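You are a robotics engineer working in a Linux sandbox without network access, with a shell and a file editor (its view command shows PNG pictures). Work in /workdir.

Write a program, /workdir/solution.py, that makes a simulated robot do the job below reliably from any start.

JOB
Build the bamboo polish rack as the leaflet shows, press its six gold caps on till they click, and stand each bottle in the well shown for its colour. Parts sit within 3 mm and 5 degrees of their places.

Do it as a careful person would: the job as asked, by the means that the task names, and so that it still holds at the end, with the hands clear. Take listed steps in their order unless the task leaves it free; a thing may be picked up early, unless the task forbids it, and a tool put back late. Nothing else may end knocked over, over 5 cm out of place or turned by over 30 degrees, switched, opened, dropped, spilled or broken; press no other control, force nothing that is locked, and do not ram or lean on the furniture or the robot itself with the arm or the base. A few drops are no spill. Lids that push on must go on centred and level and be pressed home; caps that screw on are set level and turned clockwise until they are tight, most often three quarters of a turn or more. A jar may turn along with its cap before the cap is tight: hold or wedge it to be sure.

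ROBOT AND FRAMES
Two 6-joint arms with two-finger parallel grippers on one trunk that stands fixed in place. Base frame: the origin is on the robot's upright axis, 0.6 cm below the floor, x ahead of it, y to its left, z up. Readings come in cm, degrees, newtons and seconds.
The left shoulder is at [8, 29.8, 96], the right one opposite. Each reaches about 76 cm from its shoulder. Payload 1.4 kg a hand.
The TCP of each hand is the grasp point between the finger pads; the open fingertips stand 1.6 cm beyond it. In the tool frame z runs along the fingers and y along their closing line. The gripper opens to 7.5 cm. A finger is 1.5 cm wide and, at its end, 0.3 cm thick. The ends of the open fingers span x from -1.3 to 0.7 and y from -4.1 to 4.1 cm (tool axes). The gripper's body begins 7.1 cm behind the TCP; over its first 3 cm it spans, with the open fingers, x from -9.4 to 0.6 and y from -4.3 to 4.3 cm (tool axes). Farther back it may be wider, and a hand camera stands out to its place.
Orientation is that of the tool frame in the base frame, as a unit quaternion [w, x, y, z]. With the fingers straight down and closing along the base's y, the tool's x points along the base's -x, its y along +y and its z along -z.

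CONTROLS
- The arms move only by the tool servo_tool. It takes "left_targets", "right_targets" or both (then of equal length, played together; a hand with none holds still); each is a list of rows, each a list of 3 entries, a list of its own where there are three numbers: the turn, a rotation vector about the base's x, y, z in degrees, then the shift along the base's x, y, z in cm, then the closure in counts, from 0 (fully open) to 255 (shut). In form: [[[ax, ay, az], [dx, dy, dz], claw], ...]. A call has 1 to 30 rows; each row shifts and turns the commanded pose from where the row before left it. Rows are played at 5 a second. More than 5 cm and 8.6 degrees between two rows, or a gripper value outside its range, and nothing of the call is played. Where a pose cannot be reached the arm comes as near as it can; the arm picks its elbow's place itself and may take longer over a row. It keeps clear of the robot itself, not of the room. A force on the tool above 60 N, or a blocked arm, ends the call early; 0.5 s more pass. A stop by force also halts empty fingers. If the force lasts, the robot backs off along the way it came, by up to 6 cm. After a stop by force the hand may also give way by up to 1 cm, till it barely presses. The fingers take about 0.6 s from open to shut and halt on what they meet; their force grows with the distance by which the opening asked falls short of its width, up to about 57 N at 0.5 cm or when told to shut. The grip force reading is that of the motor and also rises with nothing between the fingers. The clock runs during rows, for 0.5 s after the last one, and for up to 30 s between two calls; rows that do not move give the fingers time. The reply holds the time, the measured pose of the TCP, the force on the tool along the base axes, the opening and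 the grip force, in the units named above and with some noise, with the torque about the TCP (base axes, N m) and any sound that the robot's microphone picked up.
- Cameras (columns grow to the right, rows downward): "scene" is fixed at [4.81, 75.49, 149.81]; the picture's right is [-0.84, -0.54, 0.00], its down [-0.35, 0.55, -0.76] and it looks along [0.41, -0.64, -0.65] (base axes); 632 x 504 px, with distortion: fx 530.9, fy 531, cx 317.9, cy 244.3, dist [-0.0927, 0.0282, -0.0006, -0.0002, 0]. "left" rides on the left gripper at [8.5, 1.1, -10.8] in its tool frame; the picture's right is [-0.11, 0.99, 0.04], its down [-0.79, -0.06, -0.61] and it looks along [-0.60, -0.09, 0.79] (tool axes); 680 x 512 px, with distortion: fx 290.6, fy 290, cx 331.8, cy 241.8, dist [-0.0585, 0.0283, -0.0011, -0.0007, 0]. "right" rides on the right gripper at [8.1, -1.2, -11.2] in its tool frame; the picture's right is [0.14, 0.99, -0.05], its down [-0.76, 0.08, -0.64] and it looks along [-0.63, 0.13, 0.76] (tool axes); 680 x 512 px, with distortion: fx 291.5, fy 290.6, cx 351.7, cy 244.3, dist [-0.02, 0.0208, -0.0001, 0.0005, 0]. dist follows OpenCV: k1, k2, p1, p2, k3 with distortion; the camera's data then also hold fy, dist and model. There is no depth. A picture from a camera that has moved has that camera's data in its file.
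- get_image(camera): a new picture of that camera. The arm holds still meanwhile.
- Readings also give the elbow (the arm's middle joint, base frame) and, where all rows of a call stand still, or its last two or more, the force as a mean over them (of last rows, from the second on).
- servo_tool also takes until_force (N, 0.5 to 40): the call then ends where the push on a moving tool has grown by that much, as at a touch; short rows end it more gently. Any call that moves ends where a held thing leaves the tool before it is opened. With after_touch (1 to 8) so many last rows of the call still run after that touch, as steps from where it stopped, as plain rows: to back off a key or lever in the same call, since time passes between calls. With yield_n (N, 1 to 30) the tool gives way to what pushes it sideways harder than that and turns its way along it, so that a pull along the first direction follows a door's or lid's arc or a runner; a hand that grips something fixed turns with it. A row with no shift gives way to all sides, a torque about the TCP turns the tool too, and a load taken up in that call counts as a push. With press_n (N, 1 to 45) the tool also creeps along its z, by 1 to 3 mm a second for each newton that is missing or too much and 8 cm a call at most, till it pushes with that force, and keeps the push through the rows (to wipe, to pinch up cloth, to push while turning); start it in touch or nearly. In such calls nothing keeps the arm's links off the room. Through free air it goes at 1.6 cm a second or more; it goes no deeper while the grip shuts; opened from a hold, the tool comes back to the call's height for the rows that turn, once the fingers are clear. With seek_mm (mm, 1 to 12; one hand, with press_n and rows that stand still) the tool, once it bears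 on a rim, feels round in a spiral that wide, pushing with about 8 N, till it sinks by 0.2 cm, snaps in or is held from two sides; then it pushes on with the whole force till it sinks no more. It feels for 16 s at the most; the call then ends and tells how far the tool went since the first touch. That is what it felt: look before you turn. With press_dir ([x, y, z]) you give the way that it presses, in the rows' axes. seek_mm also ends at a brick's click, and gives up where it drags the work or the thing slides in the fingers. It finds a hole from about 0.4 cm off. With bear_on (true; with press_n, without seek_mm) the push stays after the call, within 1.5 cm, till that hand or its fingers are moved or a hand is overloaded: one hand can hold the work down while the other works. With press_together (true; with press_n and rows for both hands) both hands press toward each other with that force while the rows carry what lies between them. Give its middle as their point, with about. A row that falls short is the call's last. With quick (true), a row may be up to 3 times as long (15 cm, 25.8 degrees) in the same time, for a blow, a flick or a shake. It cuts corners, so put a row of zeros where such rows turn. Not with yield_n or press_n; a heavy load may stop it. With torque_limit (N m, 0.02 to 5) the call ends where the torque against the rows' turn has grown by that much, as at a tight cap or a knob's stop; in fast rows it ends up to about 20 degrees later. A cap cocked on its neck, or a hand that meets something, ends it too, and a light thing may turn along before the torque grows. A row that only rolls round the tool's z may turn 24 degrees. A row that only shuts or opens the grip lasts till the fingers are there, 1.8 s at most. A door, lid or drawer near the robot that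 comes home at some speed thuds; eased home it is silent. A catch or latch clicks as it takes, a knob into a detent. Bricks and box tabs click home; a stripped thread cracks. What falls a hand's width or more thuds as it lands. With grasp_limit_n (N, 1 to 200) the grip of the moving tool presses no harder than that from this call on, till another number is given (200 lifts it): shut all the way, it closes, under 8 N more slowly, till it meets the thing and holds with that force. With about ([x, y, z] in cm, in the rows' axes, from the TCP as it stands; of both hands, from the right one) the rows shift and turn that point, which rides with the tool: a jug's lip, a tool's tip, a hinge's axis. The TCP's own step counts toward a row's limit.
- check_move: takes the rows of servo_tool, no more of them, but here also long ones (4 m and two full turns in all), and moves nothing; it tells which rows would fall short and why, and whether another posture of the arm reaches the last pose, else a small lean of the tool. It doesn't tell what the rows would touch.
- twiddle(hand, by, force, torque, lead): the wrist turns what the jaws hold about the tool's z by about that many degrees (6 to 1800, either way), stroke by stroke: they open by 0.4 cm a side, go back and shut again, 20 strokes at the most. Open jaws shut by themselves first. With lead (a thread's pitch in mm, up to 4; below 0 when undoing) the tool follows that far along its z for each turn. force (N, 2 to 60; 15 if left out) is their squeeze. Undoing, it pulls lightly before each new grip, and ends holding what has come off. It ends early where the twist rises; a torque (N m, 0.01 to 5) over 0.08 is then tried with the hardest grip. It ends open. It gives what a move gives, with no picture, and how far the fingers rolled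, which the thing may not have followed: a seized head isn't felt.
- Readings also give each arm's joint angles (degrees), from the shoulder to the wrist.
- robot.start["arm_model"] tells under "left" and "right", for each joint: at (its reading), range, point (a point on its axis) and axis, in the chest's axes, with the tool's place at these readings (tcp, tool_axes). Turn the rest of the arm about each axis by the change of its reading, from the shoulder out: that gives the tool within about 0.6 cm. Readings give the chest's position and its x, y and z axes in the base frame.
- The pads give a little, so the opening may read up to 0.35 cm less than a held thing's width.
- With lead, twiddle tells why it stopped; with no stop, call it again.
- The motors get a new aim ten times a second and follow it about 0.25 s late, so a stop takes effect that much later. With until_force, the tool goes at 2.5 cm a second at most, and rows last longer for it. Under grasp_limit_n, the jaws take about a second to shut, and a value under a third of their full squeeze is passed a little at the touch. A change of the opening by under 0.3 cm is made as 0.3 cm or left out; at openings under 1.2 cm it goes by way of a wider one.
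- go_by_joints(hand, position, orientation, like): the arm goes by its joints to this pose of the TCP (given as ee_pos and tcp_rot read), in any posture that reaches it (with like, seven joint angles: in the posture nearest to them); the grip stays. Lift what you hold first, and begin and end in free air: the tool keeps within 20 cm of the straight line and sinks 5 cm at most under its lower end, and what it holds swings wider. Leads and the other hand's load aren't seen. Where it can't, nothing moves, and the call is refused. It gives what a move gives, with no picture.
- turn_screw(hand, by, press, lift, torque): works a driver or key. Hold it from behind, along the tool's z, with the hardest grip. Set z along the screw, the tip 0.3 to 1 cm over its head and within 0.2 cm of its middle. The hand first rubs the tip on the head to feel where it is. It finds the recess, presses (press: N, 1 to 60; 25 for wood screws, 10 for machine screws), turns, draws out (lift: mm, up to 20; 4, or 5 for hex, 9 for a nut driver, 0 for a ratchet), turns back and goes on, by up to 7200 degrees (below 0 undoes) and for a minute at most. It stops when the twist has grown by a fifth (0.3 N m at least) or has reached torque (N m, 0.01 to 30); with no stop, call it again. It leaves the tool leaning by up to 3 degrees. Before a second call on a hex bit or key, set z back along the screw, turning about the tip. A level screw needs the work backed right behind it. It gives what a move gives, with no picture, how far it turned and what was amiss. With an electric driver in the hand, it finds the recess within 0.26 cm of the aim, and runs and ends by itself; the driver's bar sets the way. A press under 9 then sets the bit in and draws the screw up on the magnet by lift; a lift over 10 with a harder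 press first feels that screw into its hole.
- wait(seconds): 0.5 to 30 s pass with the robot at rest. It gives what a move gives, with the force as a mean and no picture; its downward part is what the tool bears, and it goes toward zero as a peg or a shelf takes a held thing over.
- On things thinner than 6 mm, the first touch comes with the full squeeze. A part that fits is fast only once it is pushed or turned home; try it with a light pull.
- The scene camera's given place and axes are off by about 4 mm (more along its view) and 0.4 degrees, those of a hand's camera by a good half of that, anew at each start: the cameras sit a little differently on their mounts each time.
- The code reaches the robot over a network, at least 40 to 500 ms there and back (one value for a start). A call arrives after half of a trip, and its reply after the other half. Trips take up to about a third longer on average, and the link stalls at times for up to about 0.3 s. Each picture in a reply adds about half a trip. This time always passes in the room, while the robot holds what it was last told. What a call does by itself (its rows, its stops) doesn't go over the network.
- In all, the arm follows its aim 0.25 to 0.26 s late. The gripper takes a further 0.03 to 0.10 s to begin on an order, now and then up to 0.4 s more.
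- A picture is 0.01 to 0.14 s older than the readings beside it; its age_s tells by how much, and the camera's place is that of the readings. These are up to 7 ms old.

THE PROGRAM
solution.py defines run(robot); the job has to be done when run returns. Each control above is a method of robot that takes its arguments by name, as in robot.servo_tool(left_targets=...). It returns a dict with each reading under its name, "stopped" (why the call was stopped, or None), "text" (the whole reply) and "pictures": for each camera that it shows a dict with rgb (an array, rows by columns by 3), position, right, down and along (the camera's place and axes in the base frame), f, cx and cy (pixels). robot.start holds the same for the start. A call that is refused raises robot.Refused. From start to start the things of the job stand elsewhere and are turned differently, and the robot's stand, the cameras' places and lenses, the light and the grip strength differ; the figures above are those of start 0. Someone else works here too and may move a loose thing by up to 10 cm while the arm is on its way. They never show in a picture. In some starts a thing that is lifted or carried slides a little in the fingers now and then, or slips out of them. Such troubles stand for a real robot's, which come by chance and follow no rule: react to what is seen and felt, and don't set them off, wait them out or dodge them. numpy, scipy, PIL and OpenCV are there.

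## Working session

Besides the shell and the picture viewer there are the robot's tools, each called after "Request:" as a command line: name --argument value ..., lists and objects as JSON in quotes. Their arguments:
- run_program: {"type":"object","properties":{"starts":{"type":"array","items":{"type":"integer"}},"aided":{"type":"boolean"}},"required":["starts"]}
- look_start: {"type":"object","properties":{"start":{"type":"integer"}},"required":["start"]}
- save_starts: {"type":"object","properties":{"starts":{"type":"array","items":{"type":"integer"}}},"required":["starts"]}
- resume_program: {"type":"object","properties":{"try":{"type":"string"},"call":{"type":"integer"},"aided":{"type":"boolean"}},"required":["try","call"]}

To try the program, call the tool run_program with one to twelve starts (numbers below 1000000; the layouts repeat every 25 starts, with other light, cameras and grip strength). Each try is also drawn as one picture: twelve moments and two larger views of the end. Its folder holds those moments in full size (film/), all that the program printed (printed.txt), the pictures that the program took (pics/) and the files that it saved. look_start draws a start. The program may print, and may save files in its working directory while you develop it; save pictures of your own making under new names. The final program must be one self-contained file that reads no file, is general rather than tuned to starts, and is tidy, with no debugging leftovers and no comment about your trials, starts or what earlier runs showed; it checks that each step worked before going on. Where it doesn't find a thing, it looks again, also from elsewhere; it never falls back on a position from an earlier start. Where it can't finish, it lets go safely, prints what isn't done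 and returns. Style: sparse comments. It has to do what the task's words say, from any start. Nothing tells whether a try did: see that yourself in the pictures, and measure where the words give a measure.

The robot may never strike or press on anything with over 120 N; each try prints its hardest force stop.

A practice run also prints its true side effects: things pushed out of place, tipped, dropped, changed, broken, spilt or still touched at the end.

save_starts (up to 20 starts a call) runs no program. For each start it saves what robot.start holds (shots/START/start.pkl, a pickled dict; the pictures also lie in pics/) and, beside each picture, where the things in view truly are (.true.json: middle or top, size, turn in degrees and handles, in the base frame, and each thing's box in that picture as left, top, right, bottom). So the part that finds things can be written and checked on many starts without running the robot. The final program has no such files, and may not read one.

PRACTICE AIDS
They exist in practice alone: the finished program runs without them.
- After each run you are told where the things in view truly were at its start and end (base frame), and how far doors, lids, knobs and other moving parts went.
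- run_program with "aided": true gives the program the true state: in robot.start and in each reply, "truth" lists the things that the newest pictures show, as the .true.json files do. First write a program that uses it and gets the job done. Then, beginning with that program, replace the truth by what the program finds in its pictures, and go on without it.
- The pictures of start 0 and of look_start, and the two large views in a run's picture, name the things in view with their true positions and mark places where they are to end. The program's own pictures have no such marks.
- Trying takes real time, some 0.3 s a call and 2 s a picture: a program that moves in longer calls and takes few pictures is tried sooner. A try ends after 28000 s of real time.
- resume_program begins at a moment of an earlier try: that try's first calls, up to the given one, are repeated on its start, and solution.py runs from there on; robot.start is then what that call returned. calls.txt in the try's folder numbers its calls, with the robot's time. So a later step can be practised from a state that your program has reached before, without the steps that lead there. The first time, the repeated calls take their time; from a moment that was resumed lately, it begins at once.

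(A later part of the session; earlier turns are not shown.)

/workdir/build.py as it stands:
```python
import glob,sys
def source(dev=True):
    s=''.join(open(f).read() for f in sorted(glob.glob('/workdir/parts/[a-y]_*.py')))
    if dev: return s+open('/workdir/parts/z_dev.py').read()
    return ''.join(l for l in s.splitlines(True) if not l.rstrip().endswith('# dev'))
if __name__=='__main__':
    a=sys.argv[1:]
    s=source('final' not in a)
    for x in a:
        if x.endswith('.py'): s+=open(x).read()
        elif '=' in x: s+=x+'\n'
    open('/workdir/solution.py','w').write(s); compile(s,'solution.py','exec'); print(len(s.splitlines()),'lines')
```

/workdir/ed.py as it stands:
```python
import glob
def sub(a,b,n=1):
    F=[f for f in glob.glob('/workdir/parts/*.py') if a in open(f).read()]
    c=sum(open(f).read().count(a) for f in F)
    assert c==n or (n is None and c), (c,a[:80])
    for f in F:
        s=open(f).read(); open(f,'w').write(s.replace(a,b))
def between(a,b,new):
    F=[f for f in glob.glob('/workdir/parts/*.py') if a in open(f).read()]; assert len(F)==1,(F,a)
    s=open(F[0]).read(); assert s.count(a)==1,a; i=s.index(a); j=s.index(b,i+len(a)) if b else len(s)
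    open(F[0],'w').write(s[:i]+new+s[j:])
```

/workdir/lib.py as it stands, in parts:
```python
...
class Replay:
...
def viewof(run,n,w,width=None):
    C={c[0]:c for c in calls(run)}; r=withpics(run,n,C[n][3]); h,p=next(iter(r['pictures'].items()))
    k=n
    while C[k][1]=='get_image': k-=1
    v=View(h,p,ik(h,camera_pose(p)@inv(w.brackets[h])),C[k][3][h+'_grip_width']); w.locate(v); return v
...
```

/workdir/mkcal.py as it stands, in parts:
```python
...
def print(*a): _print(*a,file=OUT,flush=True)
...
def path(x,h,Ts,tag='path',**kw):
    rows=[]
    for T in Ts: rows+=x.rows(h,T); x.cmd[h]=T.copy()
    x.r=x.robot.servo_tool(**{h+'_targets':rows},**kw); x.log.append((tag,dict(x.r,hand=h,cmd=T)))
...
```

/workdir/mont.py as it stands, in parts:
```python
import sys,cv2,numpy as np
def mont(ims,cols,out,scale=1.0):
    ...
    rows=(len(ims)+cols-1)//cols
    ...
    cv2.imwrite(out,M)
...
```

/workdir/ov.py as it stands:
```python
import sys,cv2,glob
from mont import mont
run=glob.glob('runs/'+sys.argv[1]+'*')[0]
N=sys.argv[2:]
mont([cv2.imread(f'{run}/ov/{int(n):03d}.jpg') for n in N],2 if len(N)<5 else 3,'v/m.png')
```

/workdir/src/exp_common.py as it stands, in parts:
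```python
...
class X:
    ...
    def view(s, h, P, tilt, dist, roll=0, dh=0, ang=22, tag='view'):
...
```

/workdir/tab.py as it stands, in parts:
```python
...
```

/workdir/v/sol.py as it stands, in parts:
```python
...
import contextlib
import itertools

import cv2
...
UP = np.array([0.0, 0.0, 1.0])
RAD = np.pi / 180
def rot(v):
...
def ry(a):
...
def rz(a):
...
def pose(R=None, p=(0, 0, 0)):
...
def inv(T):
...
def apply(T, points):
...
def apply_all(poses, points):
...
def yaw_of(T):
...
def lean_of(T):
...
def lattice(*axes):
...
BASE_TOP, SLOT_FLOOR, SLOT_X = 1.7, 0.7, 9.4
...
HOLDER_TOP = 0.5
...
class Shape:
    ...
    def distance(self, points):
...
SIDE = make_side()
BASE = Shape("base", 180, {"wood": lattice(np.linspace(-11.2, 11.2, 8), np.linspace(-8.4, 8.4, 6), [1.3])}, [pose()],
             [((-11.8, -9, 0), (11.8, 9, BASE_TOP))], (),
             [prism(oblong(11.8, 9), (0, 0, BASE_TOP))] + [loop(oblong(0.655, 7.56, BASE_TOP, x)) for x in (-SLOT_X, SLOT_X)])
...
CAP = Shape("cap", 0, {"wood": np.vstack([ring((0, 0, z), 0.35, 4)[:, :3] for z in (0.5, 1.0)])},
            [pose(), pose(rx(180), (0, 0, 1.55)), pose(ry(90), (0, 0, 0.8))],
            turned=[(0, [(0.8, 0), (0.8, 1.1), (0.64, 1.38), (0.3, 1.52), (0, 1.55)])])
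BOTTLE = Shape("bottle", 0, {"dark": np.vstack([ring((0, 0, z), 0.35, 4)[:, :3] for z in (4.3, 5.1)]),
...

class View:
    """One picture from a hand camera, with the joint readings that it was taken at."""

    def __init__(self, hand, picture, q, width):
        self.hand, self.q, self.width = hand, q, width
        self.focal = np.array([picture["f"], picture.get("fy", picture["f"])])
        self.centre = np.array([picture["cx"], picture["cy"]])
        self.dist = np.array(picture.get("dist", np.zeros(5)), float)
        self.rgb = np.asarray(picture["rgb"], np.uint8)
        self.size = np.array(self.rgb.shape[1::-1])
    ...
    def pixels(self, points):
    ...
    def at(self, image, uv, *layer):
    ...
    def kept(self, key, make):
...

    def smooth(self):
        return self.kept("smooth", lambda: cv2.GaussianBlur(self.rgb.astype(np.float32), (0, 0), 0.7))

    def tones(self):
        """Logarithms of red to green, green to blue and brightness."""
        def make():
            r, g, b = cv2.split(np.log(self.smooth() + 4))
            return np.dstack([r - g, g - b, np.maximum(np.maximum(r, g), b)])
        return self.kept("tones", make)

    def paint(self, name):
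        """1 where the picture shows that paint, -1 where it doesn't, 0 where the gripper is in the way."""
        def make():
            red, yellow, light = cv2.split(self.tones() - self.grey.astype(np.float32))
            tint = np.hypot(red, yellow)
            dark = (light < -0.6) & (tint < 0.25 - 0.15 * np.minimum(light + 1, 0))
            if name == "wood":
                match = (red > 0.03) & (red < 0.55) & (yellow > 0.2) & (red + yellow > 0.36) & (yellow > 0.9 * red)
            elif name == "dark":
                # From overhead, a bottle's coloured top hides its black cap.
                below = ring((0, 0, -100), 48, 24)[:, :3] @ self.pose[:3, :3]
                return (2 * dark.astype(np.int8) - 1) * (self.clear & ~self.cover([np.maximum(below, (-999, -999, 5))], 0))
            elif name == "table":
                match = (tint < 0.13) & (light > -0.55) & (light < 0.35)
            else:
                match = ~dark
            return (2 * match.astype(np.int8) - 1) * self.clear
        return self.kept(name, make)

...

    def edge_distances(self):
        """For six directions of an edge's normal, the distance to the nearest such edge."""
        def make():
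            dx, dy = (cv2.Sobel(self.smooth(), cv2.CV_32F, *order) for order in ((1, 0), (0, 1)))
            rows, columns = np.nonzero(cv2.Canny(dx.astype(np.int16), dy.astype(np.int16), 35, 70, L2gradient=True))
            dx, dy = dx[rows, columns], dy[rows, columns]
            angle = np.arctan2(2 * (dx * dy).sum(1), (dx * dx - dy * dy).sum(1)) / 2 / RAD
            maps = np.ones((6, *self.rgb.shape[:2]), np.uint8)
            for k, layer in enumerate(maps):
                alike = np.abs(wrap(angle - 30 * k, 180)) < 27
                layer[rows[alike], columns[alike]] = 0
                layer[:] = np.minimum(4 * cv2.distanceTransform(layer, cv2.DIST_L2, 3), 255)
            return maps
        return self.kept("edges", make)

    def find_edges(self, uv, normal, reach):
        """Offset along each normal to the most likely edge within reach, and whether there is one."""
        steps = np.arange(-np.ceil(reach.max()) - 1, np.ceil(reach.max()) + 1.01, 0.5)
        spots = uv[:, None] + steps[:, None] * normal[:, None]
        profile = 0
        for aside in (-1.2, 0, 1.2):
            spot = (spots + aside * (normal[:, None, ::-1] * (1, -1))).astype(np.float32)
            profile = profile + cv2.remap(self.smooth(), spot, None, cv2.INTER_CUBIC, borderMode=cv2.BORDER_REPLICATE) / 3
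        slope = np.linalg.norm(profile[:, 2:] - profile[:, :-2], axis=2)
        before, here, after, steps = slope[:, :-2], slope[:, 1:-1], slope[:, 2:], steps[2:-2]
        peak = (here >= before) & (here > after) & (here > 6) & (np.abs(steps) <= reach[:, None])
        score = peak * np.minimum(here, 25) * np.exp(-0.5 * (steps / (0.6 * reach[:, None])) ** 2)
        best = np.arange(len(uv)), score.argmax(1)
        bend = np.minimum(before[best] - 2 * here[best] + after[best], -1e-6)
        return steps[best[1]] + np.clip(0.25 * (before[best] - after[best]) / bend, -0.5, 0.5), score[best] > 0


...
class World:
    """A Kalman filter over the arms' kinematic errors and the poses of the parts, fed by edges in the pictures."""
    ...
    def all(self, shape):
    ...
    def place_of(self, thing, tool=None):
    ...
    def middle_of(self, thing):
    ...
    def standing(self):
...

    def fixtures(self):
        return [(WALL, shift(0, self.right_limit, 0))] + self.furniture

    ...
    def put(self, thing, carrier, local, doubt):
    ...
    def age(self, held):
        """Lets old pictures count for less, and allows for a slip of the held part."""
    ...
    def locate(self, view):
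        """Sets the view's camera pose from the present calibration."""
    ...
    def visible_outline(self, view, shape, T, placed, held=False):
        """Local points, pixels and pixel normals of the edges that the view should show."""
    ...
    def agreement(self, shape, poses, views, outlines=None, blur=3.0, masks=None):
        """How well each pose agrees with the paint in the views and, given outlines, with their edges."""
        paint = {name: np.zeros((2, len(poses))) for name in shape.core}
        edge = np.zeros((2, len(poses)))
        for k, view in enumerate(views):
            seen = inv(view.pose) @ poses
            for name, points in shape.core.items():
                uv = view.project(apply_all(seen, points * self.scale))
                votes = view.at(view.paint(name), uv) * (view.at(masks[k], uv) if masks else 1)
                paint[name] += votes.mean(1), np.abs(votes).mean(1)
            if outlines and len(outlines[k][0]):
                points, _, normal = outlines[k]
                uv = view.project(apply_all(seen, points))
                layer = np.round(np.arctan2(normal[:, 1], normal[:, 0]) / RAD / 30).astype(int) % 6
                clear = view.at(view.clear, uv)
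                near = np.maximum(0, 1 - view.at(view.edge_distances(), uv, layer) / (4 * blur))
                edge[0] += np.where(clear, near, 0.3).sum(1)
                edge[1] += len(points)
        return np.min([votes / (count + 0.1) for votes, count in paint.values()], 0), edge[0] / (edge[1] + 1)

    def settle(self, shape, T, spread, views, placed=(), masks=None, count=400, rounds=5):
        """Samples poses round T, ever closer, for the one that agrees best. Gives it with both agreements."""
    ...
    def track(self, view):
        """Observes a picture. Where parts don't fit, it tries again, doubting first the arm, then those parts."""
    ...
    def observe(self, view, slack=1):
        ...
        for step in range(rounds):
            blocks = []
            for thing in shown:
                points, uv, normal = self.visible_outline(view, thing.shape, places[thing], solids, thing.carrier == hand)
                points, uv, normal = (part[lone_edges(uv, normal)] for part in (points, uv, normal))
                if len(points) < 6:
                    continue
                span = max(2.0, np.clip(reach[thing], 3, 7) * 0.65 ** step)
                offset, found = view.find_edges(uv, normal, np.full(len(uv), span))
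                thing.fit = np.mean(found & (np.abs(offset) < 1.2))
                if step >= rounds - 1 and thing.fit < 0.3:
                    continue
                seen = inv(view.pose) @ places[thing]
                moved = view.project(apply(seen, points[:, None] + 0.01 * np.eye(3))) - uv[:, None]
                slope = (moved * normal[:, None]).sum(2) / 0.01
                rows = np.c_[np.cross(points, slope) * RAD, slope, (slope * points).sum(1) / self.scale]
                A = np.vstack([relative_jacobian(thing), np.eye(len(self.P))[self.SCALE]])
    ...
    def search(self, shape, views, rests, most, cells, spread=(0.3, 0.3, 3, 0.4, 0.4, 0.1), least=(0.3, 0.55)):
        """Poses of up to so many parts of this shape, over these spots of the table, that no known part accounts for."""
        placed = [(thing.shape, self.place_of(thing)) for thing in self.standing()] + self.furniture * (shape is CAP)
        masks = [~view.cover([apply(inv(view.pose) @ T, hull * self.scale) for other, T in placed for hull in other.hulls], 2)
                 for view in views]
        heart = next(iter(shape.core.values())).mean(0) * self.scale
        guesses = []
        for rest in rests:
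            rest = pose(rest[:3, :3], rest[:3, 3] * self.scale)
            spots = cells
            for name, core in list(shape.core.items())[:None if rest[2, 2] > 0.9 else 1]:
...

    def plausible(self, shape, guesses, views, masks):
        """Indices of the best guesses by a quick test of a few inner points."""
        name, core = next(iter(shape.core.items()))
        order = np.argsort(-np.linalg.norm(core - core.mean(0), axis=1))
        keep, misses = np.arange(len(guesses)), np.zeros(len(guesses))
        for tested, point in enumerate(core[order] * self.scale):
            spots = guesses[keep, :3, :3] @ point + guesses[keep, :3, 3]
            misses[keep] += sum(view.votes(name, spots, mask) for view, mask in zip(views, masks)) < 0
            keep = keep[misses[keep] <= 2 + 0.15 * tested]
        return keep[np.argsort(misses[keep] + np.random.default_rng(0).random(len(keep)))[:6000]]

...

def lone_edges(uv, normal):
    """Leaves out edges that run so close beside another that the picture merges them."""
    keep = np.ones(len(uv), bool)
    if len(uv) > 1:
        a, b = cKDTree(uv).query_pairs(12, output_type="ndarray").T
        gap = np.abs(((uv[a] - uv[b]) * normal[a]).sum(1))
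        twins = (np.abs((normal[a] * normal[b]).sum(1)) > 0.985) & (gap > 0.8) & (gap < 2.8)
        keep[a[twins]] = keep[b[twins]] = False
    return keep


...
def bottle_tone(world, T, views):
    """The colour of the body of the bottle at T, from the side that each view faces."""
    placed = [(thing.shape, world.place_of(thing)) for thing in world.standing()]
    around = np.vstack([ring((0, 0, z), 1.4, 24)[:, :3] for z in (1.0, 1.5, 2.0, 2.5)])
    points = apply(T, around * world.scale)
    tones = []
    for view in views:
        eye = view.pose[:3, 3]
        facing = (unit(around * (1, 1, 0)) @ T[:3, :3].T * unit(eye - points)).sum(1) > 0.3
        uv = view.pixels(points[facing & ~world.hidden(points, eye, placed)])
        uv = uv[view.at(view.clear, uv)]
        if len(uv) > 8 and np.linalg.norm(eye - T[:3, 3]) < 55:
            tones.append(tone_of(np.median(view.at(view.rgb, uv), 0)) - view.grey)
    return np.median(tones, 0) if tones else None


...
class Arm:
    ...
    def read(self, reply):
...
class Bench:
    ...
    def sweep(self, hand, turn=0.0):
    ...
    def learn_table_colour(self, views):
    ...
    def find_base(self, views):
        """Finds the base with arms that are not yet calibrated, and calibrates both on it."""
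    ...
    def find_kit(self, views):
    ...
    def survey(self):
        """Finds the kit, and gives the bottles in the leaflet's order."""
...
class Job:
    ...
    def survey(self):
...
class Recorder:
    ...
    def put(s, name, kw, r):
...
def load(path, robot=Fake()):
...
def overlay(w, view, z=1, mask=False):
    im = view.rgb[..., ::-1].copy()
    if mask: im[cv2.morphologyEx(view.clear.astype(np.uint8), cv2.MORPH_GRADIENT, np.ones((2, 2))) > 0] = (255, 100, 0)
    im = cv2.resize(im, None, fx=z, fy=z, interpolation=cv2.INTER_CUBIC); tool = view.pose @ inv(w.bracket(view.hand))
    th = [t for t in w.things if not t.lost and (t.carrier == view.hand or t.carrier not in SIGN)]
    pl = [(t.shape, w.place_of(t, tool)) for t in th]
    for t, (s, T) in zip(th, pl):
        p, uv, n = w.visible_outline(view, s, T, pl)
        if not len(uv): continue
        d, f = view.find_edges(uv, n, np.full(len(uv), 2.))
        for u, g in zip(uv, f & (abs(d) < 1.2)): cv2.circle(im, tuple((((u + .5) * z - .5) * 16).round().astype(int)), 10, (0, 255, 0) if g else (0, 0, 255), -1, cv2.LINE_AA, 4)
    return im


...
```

View /workdir/v/m.png

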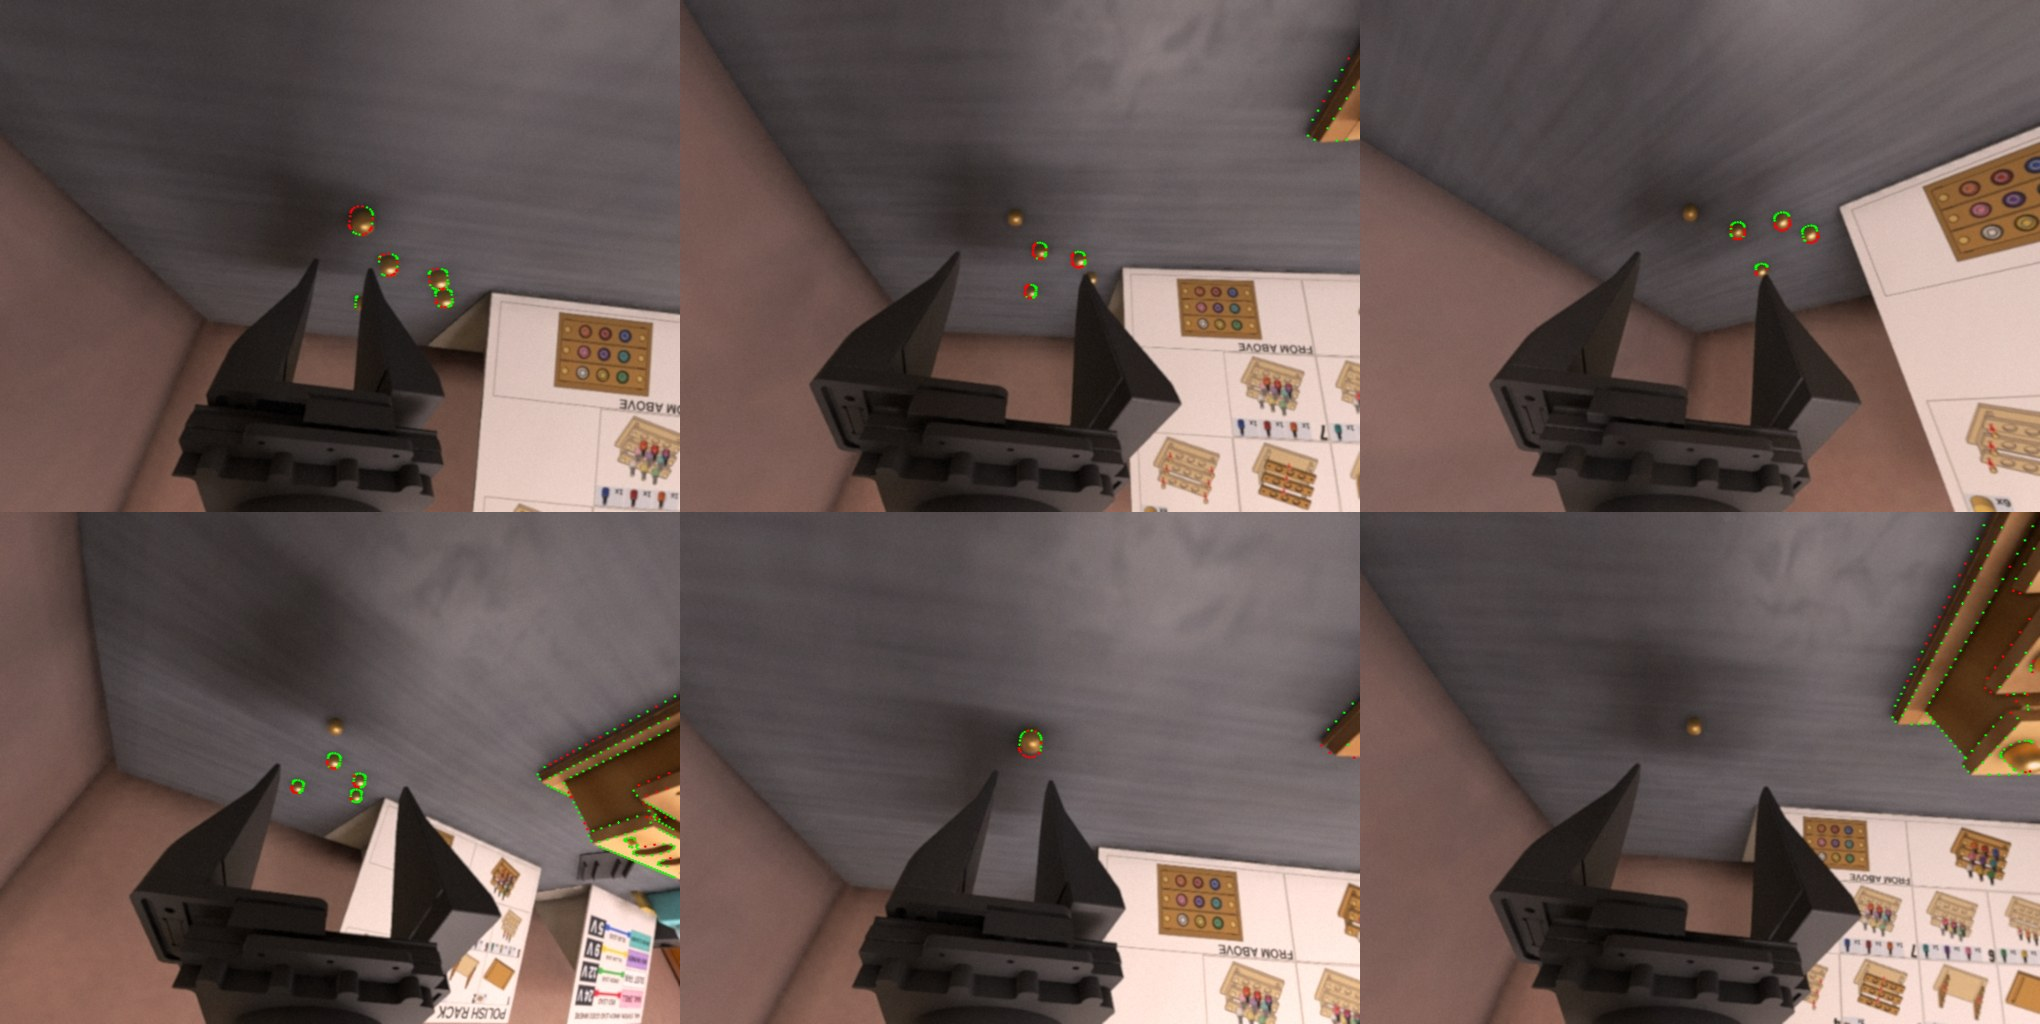

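```bash
cd /workdir && cat > t42.py <<'E'
from lib import *
run='runs/047_start54'
for st,n,k in (('230',232,20),('363',365,16),('277',280,20)):
    j=load(f'{run}/state/{st}_step.pkl')[0] if st!='277' else None
    if j is None: continue
    w=j.world; v=viewof(run,n,w); w.age(None); w.track(v); print(n,[round(t.fit,2) for t in w.things if t.fit is not None],w.things[k].fit, w.agreement(CAP,w.things[k].local[None],[v])[0])
for f in sorted(glob.glob(run+'/state/*search.pkl')):
    b,thing,views=load(f); w=b.world
    if len(views)>8: continue
    for v in views: w.locate(v)
    T,p,e=w.settle(CAP,thing.local,np.diag([.3,.3,3,.3,.3,.1])**2,views[:3]); print(f[-14:],len(views),T[:3,3],p,e,[w.settle(CAP,thing.local,np.diag([.3,.3,3,.3,.3,.1])**2,[v])[1:] for v in views[:3]])
E
python3 t42.py | sed 's/np.float64//g' | cut -c1-250; cat > e1.py <<'E'
from ed import *
sub('''            dx, dy = (cv2.Sobel(self.smooth(), cv2.CV_32F, *order) for order in ((1, 0), (0, 1)))
''','''            faint = faintest_edge(cv2.blur(self.smooth(), (5, 5)))[..., None]
            dx, dy = (cv2.Sobel(self.smooth(), cv2.CV_32F, *order) * 6 / faint for order in ((1, 0), (0, 1)))
''')
sub("& (here > 6) &", "& (here > faintest_edge(profile[:, 2:-2])) &")
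sub('''class View:
''','''def faintest_edge(rgb):
    """The least change of colour per pixel that counts as an edge at this brightness."""
    return np.clip(1 + rgb.mean(-1) / 26, 3, 6)


class View:
''')
E
python3 e1.py; python3 t42.py | sed 's/np.float64//g' | cut -c1-250
```

```text
232 [(0.69), (0.75), (0.45), (0.81), (0.38)] 0.38461538461538464 [0.91]
232 [(0.69), (0.62), (0.57), (0.88), (0.54)] 0.5384615384615384 [0.91]Traceback (most recent call last):
  File "/workdir/t42.py", line 4, in <module>
    j=load(f'{run}/state/{st}_step.pkl')[0] if st!='277' else None
      ~~~~^^^^^^^^^^^^^^^^^^^^^^^^^^^^^^
  File "/workdir/v/sol.py", line 2282, in load
    return U(open(path, "rb")).load()
             ~~~~^^^^^^^^^^^^
FileNotFoundError: [Errno 2] No such file or directory: 'runs/047_start54/state/363_step.pkl'
Traceback (most recent call last):
  File "/workdir/t42.py", line 4, in <module>
    j=load(f'{run}/state/{st}_step.pkl')[0] if st!='277' else None
      ~~~~^^^^^^^^^^^^^^^^^^^^^^^^^^^^^^
  File "/workdir/v/sol.py", line 2288, in load
    return U(open(path, "rb")).load()
             ~~~~^^^^^^^^^^^^
FileNotFoundError: [Errno 2] No such file or directory: 'runs/047_start54/state/363_step.pkl'
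```

```bash
cd /workdir && sed -i "s/,('363',365,16),('277',280,20))/,)/" t42.py && cat >> t42.py <<'E'
    if len(views)==3: 
        ims=[]
        for v in views+[viewof(run,232,w)]:
            c=v.pixels(w.middle_of(thing) if v in views else np.array([61.6,-37.8,.7])).astype(int); sl=np.s_[c[1]-20:c[1]+20,c[0]-20:c[0]+20]
            e=(v.edge_distances().min(0)==0)[sl]; t=v.tones()[sl]-v.grey
            ims.append(np.vstack([np.clip(v.rgb[sl][...,::-1]*1.5,0,255),np.dstack([e*255,(v.paint('wood')[sl]>0)*120,0*e]),np.dstack([np.clip(60+200*(t[...,0]+t[...,1]),0,255)]*3)]).astype(np.uint8))
        if '239' in f: cv2.imwrite('v/m.png',cv2.resize(np.hstack(ims),None,fx=5,fy=5,interpolation=0))
E
python3 t42.py | sed 's/np.float64//g' | sed -E 's/([0-9]\.[0-9]{2})[0-9]+/\1/g' | cut -c1-250
```

```text
232 [(0.69), (0.62), (0.57), (0.88), (0.54)] 0.53 [0.91]
239_search.pkl 3 [ 61.56 -37.64   0.05] 0.96 0.68 [((0.90), (0.82)), ((0.90), (0.77)), ((0.90), (0.61))]
240_search.pkl 3 [ 61.56 -37.64   0.05] 0.96 0.68 [((0.90), (0.82)), ((0.90), (0.77)), ((0.90), (0.61))]
372_search.pkl 3 [ 55.37 -34.06  -0.02] 0.96 0.76 [((0.90), (0.74)), ((0.90), (0.86)), ((0.90), (0.70))]
```

View /workdir/v/m.png

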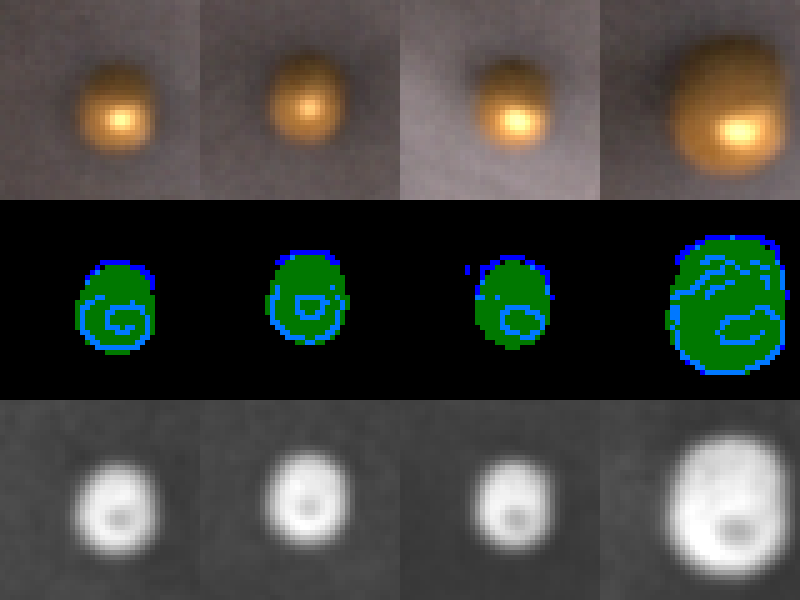

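```bash
cd /workdir && cat > e1.py <<'E'
from ed import *
between("def faintest_edge(rgb):","class View:","")
sub("(here > faintest_edge(profile[:, 2:-2]))","(here > 6)")
sub('''            faint = faintest_edge(cv2.blur(self.smooth(), (5, 5)))[..., None]
            dx, dy = (cv2.Sobel(self.smooth(), cv2.CV_32F, *order) * 6 / faint for order in ((1, 0), (0, 1)))
''','''            dx, dy = (cv2.Sobel(self.gilding() if golden else self.smooth(), cv2.CV_32F, *order) for order in ((1, 0), (0, 1)))
''')
sub("def edge_distances(self):","def edge_distances(self, golden):")
sub('return self.kept("edges", make)','return self.kept(("edges", golden), make)')
sub("def find_edges(self, uv, normal, reach):","def find_edges(self, uv, normal, reach, golden):")
sub("        profile = 0\n","        image, profile = self.gilding() if golden else self.smooth(), 0\n")
sub("cv2.remap(self.smooth(), spot","cv2.remap(image, spot")
sub('''    def tones(self):
''','''    def gilding(self):
        """The picture without its grey, in which gold stands out from the table and from shadows."""
        balance = np.exp(self.grey[0] + self.grey[1])
        return self.kept("gilding", lambda: cv2.transform(self.smooth(), np.tile((0.9, 0, -0.9 * balance), (3, 1))))

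    def tones(self):
''')
sub("view.at(view.edge_distances(), uv, layer)","view.at(view.edge_distances(loose_cap(shape, poses[0])), uv, layer)")
sub("view.find_edges(uv, normal, np.full(len(uv), span))","view.find_edges(uv, normal, np.full(len(uv), span), not thing.carrier and thing.shape is CAP)")
sub("view.find_edges(uv, n, np.full(len(uv), 2.))","view.find_edges(uv, n, np.full(len(uv), 2.), not t.carrier and s is CAP)")
sub("loose_cap(shape, poses[0])","shape is CAP and poses[0, 2, 3] < BASE_TOP")
E
python3 e1.py; cat > t42.py <<'E'
from lib import *
import re
# silhouette bias of loose caps before the grip, plain against gilding
for run in ['047_start54','047_start58','047_start59','047_start64','047_start65','047_start52','046_start30','046_start43']:
    run='runs/'+run; R=[]
    L=open(run+'/out.txt').read().split('\n')
    for i,l in enumerate(L):
        m=re.match(r'\[(\d+)\] CARRY cap (\d+)',l)
        if not m or not os.path.exists(f'{run}/state/{int(m[1]):03d}_step.pkl'): continue
        n=[int(re.match(r'\[(\d+)\]',x)[1]) for x in L[i:i+8] if 'before grip' in x]
        if not n: continue
        w=load(f'{run}/state/{int(m[1]):03d}_step.pkl')[0].world; t=w.things[int(m[2])]; old=float([x for x in L[i:i+8] if 'before grip' in x][0].split()[-2])
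        v=viewof(run,n[0],w); w.age(None); w.track(v)
        p,uv,nn=w.visible_outline(v,CAP,t.local,[]); out=np.sign(((uv-uv.mean(0))*nn).sum(1)); r=[old,t.fit]
        for g in (False,True):
            d,f=v.find_edges(uv,nn,np.full(len(uv),2.5),g); r.append(np.linalg.lstsq(np.c_[out,nn][f],d[f])[0][0])
        R.append(r)
    R=np.array(R); print(run[-7:],'fit old',R[:,0],'new',R[:,1],'radius bias',R[:,2:].mean(0))
E
python3 t42.py
```

```text
start54 fit old [0.92 0.38 0.85 0.73 0.73 0.88] new [1.   0.81 1.   1.   0.92 0.81] radius bias [-0.2  -0.49]
start58 fit old [0.92 0.92 0.92 0.77 0.88 0.96] new [1.   0.96 1.   1.   1.   0.81] radius bias [-0.14 -0.37]
start59 fit old [0.77 0.96 0.81 0.92 0.85 0.92] new [0.73 1.   1.   1.   0.85 0.92] radius bias [-0.14 -0.51]
start64 fit old [0.88 0.92 1.   0.85 0.85 0.92] new [1.   1.   1.   0.96 0.96 1.  ] radius bias [-0.22 -0.48]
start65 fit old [0.85 0.88 0.88 0.88 0.88 0.88] new [0.92 0.85 1.   0.96 1.   1.  ] radius bias [-0.22 -0.48]
[0]   retrack False ['cap'] 0.72 0.72
start52 fit old [0.   0.85 0.85 0.81 0.81 0.81] new [0.   0.92 1.   1.   1.   1.  ] radius bias [-0.07 -0.3 ]
start30 fit old [1.   0.85 0.81 0.81 0.81] new [0.96 1.   0.92 0.88 1.  ] radius bias [-0.17 -0.38]
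start43 fit old [0.88 0.96 0.96 0.92 0.92 0.85] new [1.   0.88 1.   1.   1.   1.  ] radius bias [ 0.   -0.34]
```

```bash
cd /workdir && cat > t44.py <<'E'
from lib import *
import resource
def rss(): return resource.getrusage(0).ru_maxrss//1024
orig=World.search
def S(s,shape,*a,**k):
    r=orig(s,shape,*a,**k)
    if shape is not BASE: print(shape.name,rss(),[round(float(x[1]),2) for x in r])
    return r
World.search=S; sol.note=lambda *a:None
j=Job(Replay('runs/'+sys.argv[1])); print(rss()); j.survey(); print(rss(),time.process_time())
E
python3 t44.py 047_start65; cat > e1.py <<'E'
from ed import *
sub("[(0.8, 0), (0.8, 1.1), (0.64, 1.38), (0.3, 1.52), (0, 1.55)]","[(0.785, 0), (0.785, 1.1), (0.63, 1.37), (0.3, 1.51), (0, 1.55)]")
between("    def smooth(self):","    def paint(self, name):",'''    @functools.lru_cache(1)
    def smooth(self):
        return cv2.GaussianBlur(self.rgb.astype(np.float32), (0, 0), 0.7)

    @functools.lru_cache(1)
    def gilding(self):
        """The picture without its grey, in which gold stands out from the table and from shadows."""
        return cv2.transform(self.smooth(), np.tile((0.9, 0, -0.9 * np.exp(self.grey[0] + self.grey[1])), (3, 1)))

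    def tones(self):
        """Logarithms of red to green, green to blue and brightness."""
        r, g, b = cv2.split(np.log(self.smooth() + 4))
        return np.dstack([r - g, g - b, np.maximum(np.maximum(r, g), b)])

''')
sub("import itertools\n","import functools\nimport itertools\n")
E
python3 e1.py; python3 t44.py 047_start65; python3 t44.py 047_start54
```

```text
112
112
114Traceback (most recent call last):
  File "/workdir/t44.py", line 10, in <module>
    j=Job(Replay('runs/'+sys.argv[1])); print(rss()); j.survey(); print(rss(),time.process_time())
                                                      ~~~~~~~~^^
  File "/workdir/v/sol.py", line 2179, in survey
    self.bottles = self.bench.survey()
                   ~~~~~~~~~~~~~~~~~^^
  File "/workdir/v/sol.py", line 1448, in survey
    views = views[-18:] + self.sweep("left", turn) + self.sweep("right", turn)
                          ~~~~~~~~~~^^^^^^^^^^^^^^
  File "/workdir/v/sol.py", line 1333, in sweep
    arm, inward, views = self.use(hand), -SIGN[hand], []
                         ~~~~~~~~^^^^^^
  File "/workdir/v/sol.py", line 1326, in use
    arm.park()
    ~~~~~~~~^^
  File "/workdir/v/sol.py", line 1267, in park
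    self.travel(self.home)
    ~~~~~~~~~~~^^^^^^^^^^^
  File "/workdir/v/sol.py", line 1263, in travel
    self.glide(best[1][1:], 0.85 if self.held else 1.0)
    ~~~~~~~~~~^^^^^^^^^^^^^^^^^^^^^^^^^^^^^^^^^^^^^^^^^
  File "/workdir/v/sol.py", line 1153, in glide
    raise Trouble(f"the {self.hand} arm fell short")
sol.Trouble: the right arm fell short
Traceback (most recent call last):
  File "/workdir/t44.py", line 10, in <module>
    j=Job(Replay('runs/'+sys.argv[1])); print(rss()); j.survey(); print(rss(),time.process_time())
                                                      ~~~~~~~~^^
  File "/workdir/v/sol.py", line 2179, in survey
    self.bottles = self.bench.survey()
                   ~~~~~~~~~~~~~~~~~^^
  File "/workdir/v/sol.py", line 1448, in survey
    views = views[-18:] + self.sweep("left", turn) + self.sweep("right", turn)
                          ~~~~~~~~~~^^^^^^^^^^^^^^
  File "/workdir/v/sol.py", line 1333, in sweep
    arm, inward, views = self.use(hand), -SIGN[hand], []
                         ~~~~~~~~^^^^^^
  File "/workdir/v/sol.py", line 1326, in use
    arm.park()
    ~~~~~~~~^^
  File "/workdir/v/sol.py", line 1267, in park
    self.travel(self.home)
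    ~~~~~~~~~~~^^^^^^^^^^^
  File "/workdir/v/sol.py", line 1263, in travel
    self.glide(best[1][1:], 0.85 if self.held else 1.0)
    ~~~~~~~~~~^^^^^^^^^^^^^^^^^^^^^^^^^^^^^^^^^^^^^^^^^
  File "/workdir/v/sol.py", line 1153, in glide
    raise Trouble(f"the {self.hand} arm fell short")
sol.Trouble: the right arm fell short
Traceback (most recent call last):
  File "/workdir/t44.py", line 10, in <module>
    j=Job(Replay('runs/'+sys.argv[1])); print(rss()); j.survey(); print(rss(),time.process_time())
                                                      ~~~~~~~~^^
  File "/workdir/v/sol.py", line 2179, in survey
    self.bottles = self.bench.survey()
                   ~~~~~~~~~~~~~~~~~^^
  File "/workdir/v/sol.py", line 1448, in survey
    views = views[-18:] + self.sweep("left", turn) + self.sweep("right", turn)
                          ~~~~~~~~~~^^^^^^^^^^^^^^
  File "/workdir/v/sol.py", line 1333, in sweep
    arm, inward, views = self.use(hand), -SIGN[hand], []
                         ~~~~~~~~^^^^^^
  File "/workdir/v/sol.py", line 1326, in use
    arm.park()
    ~~~~~~~~^^
  File "/workdir/v/sol.py", line 1267, in park
    self.travel(self.home)
    ~~~~~~~~~~~^^^^^^^^^^^
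  File "/workdir/v/sol.py", line 1263, in travel
    self.glide(best[1][1:], 0.85 if self.held else 1.0)
    ~~~~~~~~~~^^^^^^^^^^^^^^^^^^^^^^^^^^^^^^^^^^^^^^^^^
  File "/workdir/v/sol.py", line 1153, in glide
    raise Trouble(f"the {self.hand} arm fell short")
sol.Trouble: the right arm fell short
```

```bash
cd /workdir && sed -i '$d' t44.py && cat >> t44.py <<'E'
b,views=load(glob.glob('runs/'+sys.argv[1]+'/state/*sweep.pkl')[0]); print(rss()); b.learn_table_colour(views); b.find_base(views); print('base',rss()); print(b.find_kit(views),rss(),time.process_time())
E
python3 t44.py 047_start65 2>&1 | tail -8; python3 t44.py 047_start54 2>&1 | tail -3; grep "found cap" runs/047_start54/out.txt | head -6 | awk '{printf $NF" "}'
```

```text
109
base 188
shelf 222 [1.39, 1.36, 1.34]
side 222 [1.29, 1.22]
bottle 237 [1.31, 1.31, 1.3, 1.27, 1.26, 1.26, 1.26, 1.25, 1.18]
cap 275 [1.31, 1.3, 1.28, 1.27, 1.26, 1.19]
True 276 14.338911852
bottle 233 [1.33, 1.29, 1.28, 1.27, 1.25, 1.25, 1.21, 1.2, 1.19]
cap 277 [1.3, 1.3, 1.26, 1.25, 1.23, 1.23]
True 278 14.368983896
1.16 1.15 1.14 1.14 1.13 1.11 
```

```bash
cd /workdir
cat > t45.py <<'E'
from lib import *
import re
sol.note=lambda *a:None
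for f in sorted(glob.glob('runs/04[3-7]*/state/*sweep.pkl')):
    run=f.split('/state')[0]
    b,views=load(f); b.learn_table_colour(views); ok=b.find_base(views) and b.find_kit(views)
    old=np.array([[float(x) for x in m.split()] for m in re.findall(r' found cap \[([^\]]*)\]',open(run+'/out.txt').read())])
    new=np.array([t.local[:3,3] for t in b.world.all(CAP)])
    print(run,ok,len(old),len(new),np.linalg.norm((new[:,None]-old)[...,:2],axis=2).min(1).max().round(2) if len(old) else '',flush=True)
E
(python3 t45.py > v/t45.txt 2>&1 &) ; sleep 3; cat > e1.py <<'E'
from ed import *
sub('''    def fixtures(self):
''','''    def placed(self):
        return [(thing.shape, self.place_of(thing)) for thing in self.standing()]

    def fixtures(self):
''')
sub("[(thing.shape, self.place_of(thing)) for thing in self.standing()] + self.furniture","self.placed() + self.furniture")
sub("[(thing.shape, world.place_of(thing)) for thing in world.standing()]","world.placed()",2)
sub('''    def plausible(self, shape, guesses, views, masks):
''','''    def search_tumbled(self, shape, last, views):
        """The best pose, with its score, near the last one for a part that may lie or lean on others."""
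        def cells(points):
            return np.clip((points - middle)[..., :2] * 4 + 100, 0, 199).astype(np.int32)

        def refined(results, count, turn, reach, rounds):
            spread = np.diag(np.repeat([turn, reach], 3) ** 2)
            results = [self.settle(shape, T, spread, views, placed, None, 240, rounds) for T, _ in results[:count]]
            return sorted([(T, 0.5 * paint + edge) for T, paint, edge in results], key=lambda result: -result[1])

        s, placed, middle = self.scale, self.placed(), apply(last, shape.middle * self.scale)
        relief = np.zeros((200, 200), np.float32)
        for hull in sorted((apply(T, hull * s) for other, T in placed for hull in other.hulls), key=lambda hull: hull[:, 2].max()):
            cv2.fillConvexPoly(relief, cv2.convexHull(cells(hull)), hull[:, 2].max())
        offsets = np.arange(-8, 8.1, 0.4 if shape is CAP else 0.8)
        guesses = [(last, np.inf)]
        for R in tumbles(shape, last):
            poses = np.tile(pose(R), (len(offsets) ** 2, 1, 1))
            poses[:, :3, 3] = middle + lattice(offsets, offsets, [0]) - R @ shape.middle * s
            skin = apply_all(poses, shape.skin * s)
            column, row = cells(skin).transpose(2, 0, 1)
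            on_top, on_ground = (relief[row, column] - skin[..., 2]).max(1), -skin[..., 2].min(1)
            poses = np.concatenate([poses, poses])
            poses[:, 2, 3] += np.r_[on_top - 0.03 * shape.radius, on_ground + HOLDER_TOP]
            paint = self.agreement(shape, poses, views)[0]
            poses = poses[paint > max(0.3, paint.max() - 0.3)]
            if len(poses):
                T = poses[len(poses) // 4]
                outlines = [[part[::2] for part in self.visible_outline(view, shape, T, [(shape, T)])] for view in views]
                score = (0.5, 1) @ np.array(self.agreement(shape, poses, views, outlines, 5 + shape.radius))
                guesses.append((poses[score.argmax()], score.max()))
        guesses = sorted(guesses, key=lambda guess: -guess[1])
        core = np.vstack(list(shape.core.values())) * s
        return [(T, score) for T, score in refined(refined(refined(guesses, 80, 6, 0.5, 3), 16, 3, 0.3, 5), 5, 1.5, 0.15, 5)
                if all((other.distance(apply(inv(U) @ T, core) / s) < 0).mean() < 0.3 for other, U in placed)][:1]

    def plausible(self, shape, guesses, views, masks):
''')
sub('''def lone_edges(uv, normal):
''','''def tumbles(shape, T):
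    """The turns in which a part may come to rest when it falls from the pose T."""
    if not shape.period:
        step = 45 if shape is CAP else 18
        return [rz(yaw) @ ry(lean) for lean in range(0, 127, step)
                for yaw in np.linspace(0, 360, 1 + int(360 / step * np.sin(lean * RAD)), endpoint=False)]
    along = np.eye(3)[np.ptp(shape.skin, axis=0).argmax()]
    heading = np.arctan2(*(T[:3, :3] @ along)[1::-1]) / RAD - 90 * along[1]
    return [rz(heading + yaw) @ rot(pitch * np.cross(UP, along)) @ rot(roll * along)
            for yaw, pitch, roll in lattice(range(-45, 46, 15), range(-30, 31, 15), range(-90, 91, 18))]


def lone_edges(uv, normal):
''')
E
python3 e1.py; cat > t42.py <<'E'
from lib import *
b,thing,views=load('runs/047_start51/state/104_search.pkl'); w=b.world
for v in views: w.locate(v)
w.things[5].lost=True
for t in (thing,w.things[5]):
    t0=time.process_time(); r=w.search_tumbled(SIDE,t.local,views)
    for T,sc in r: print(apply(T,SIDE.middle*w.scale)+UP*w.x[0],lean_of(T),yaw_of(T),sc,time.process_time()-t0); w.put(t,None,T,np.array([1.5,1.5,1.5,.2,.2,.2]))
for v in views: w.track(v); print(thing.fit,w.things[5].fit)
for t in (thing,w.things[5]): print(w.middle_of(t)+UP*w.x[0],lean_of(t.local))
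E
python3 t42.py
```

```text
[52.15 28.87 78.28] 47.06985588282593 -164.95367783416523 1.2878725118266792 7.223286438
[55.2  30.18 78.79] 14.002403518270805 -161.90999103918097 1.280572661169676 7.125429067000001
0.875 0.8777777777777778
0.868421052631579 0.8658536585365854
0.8452380952380952 0.9493670886075949
[52.17 28.87 78.29] 46.68868843329092
[55.18 30.17 78.79] 14.7496390554429
```

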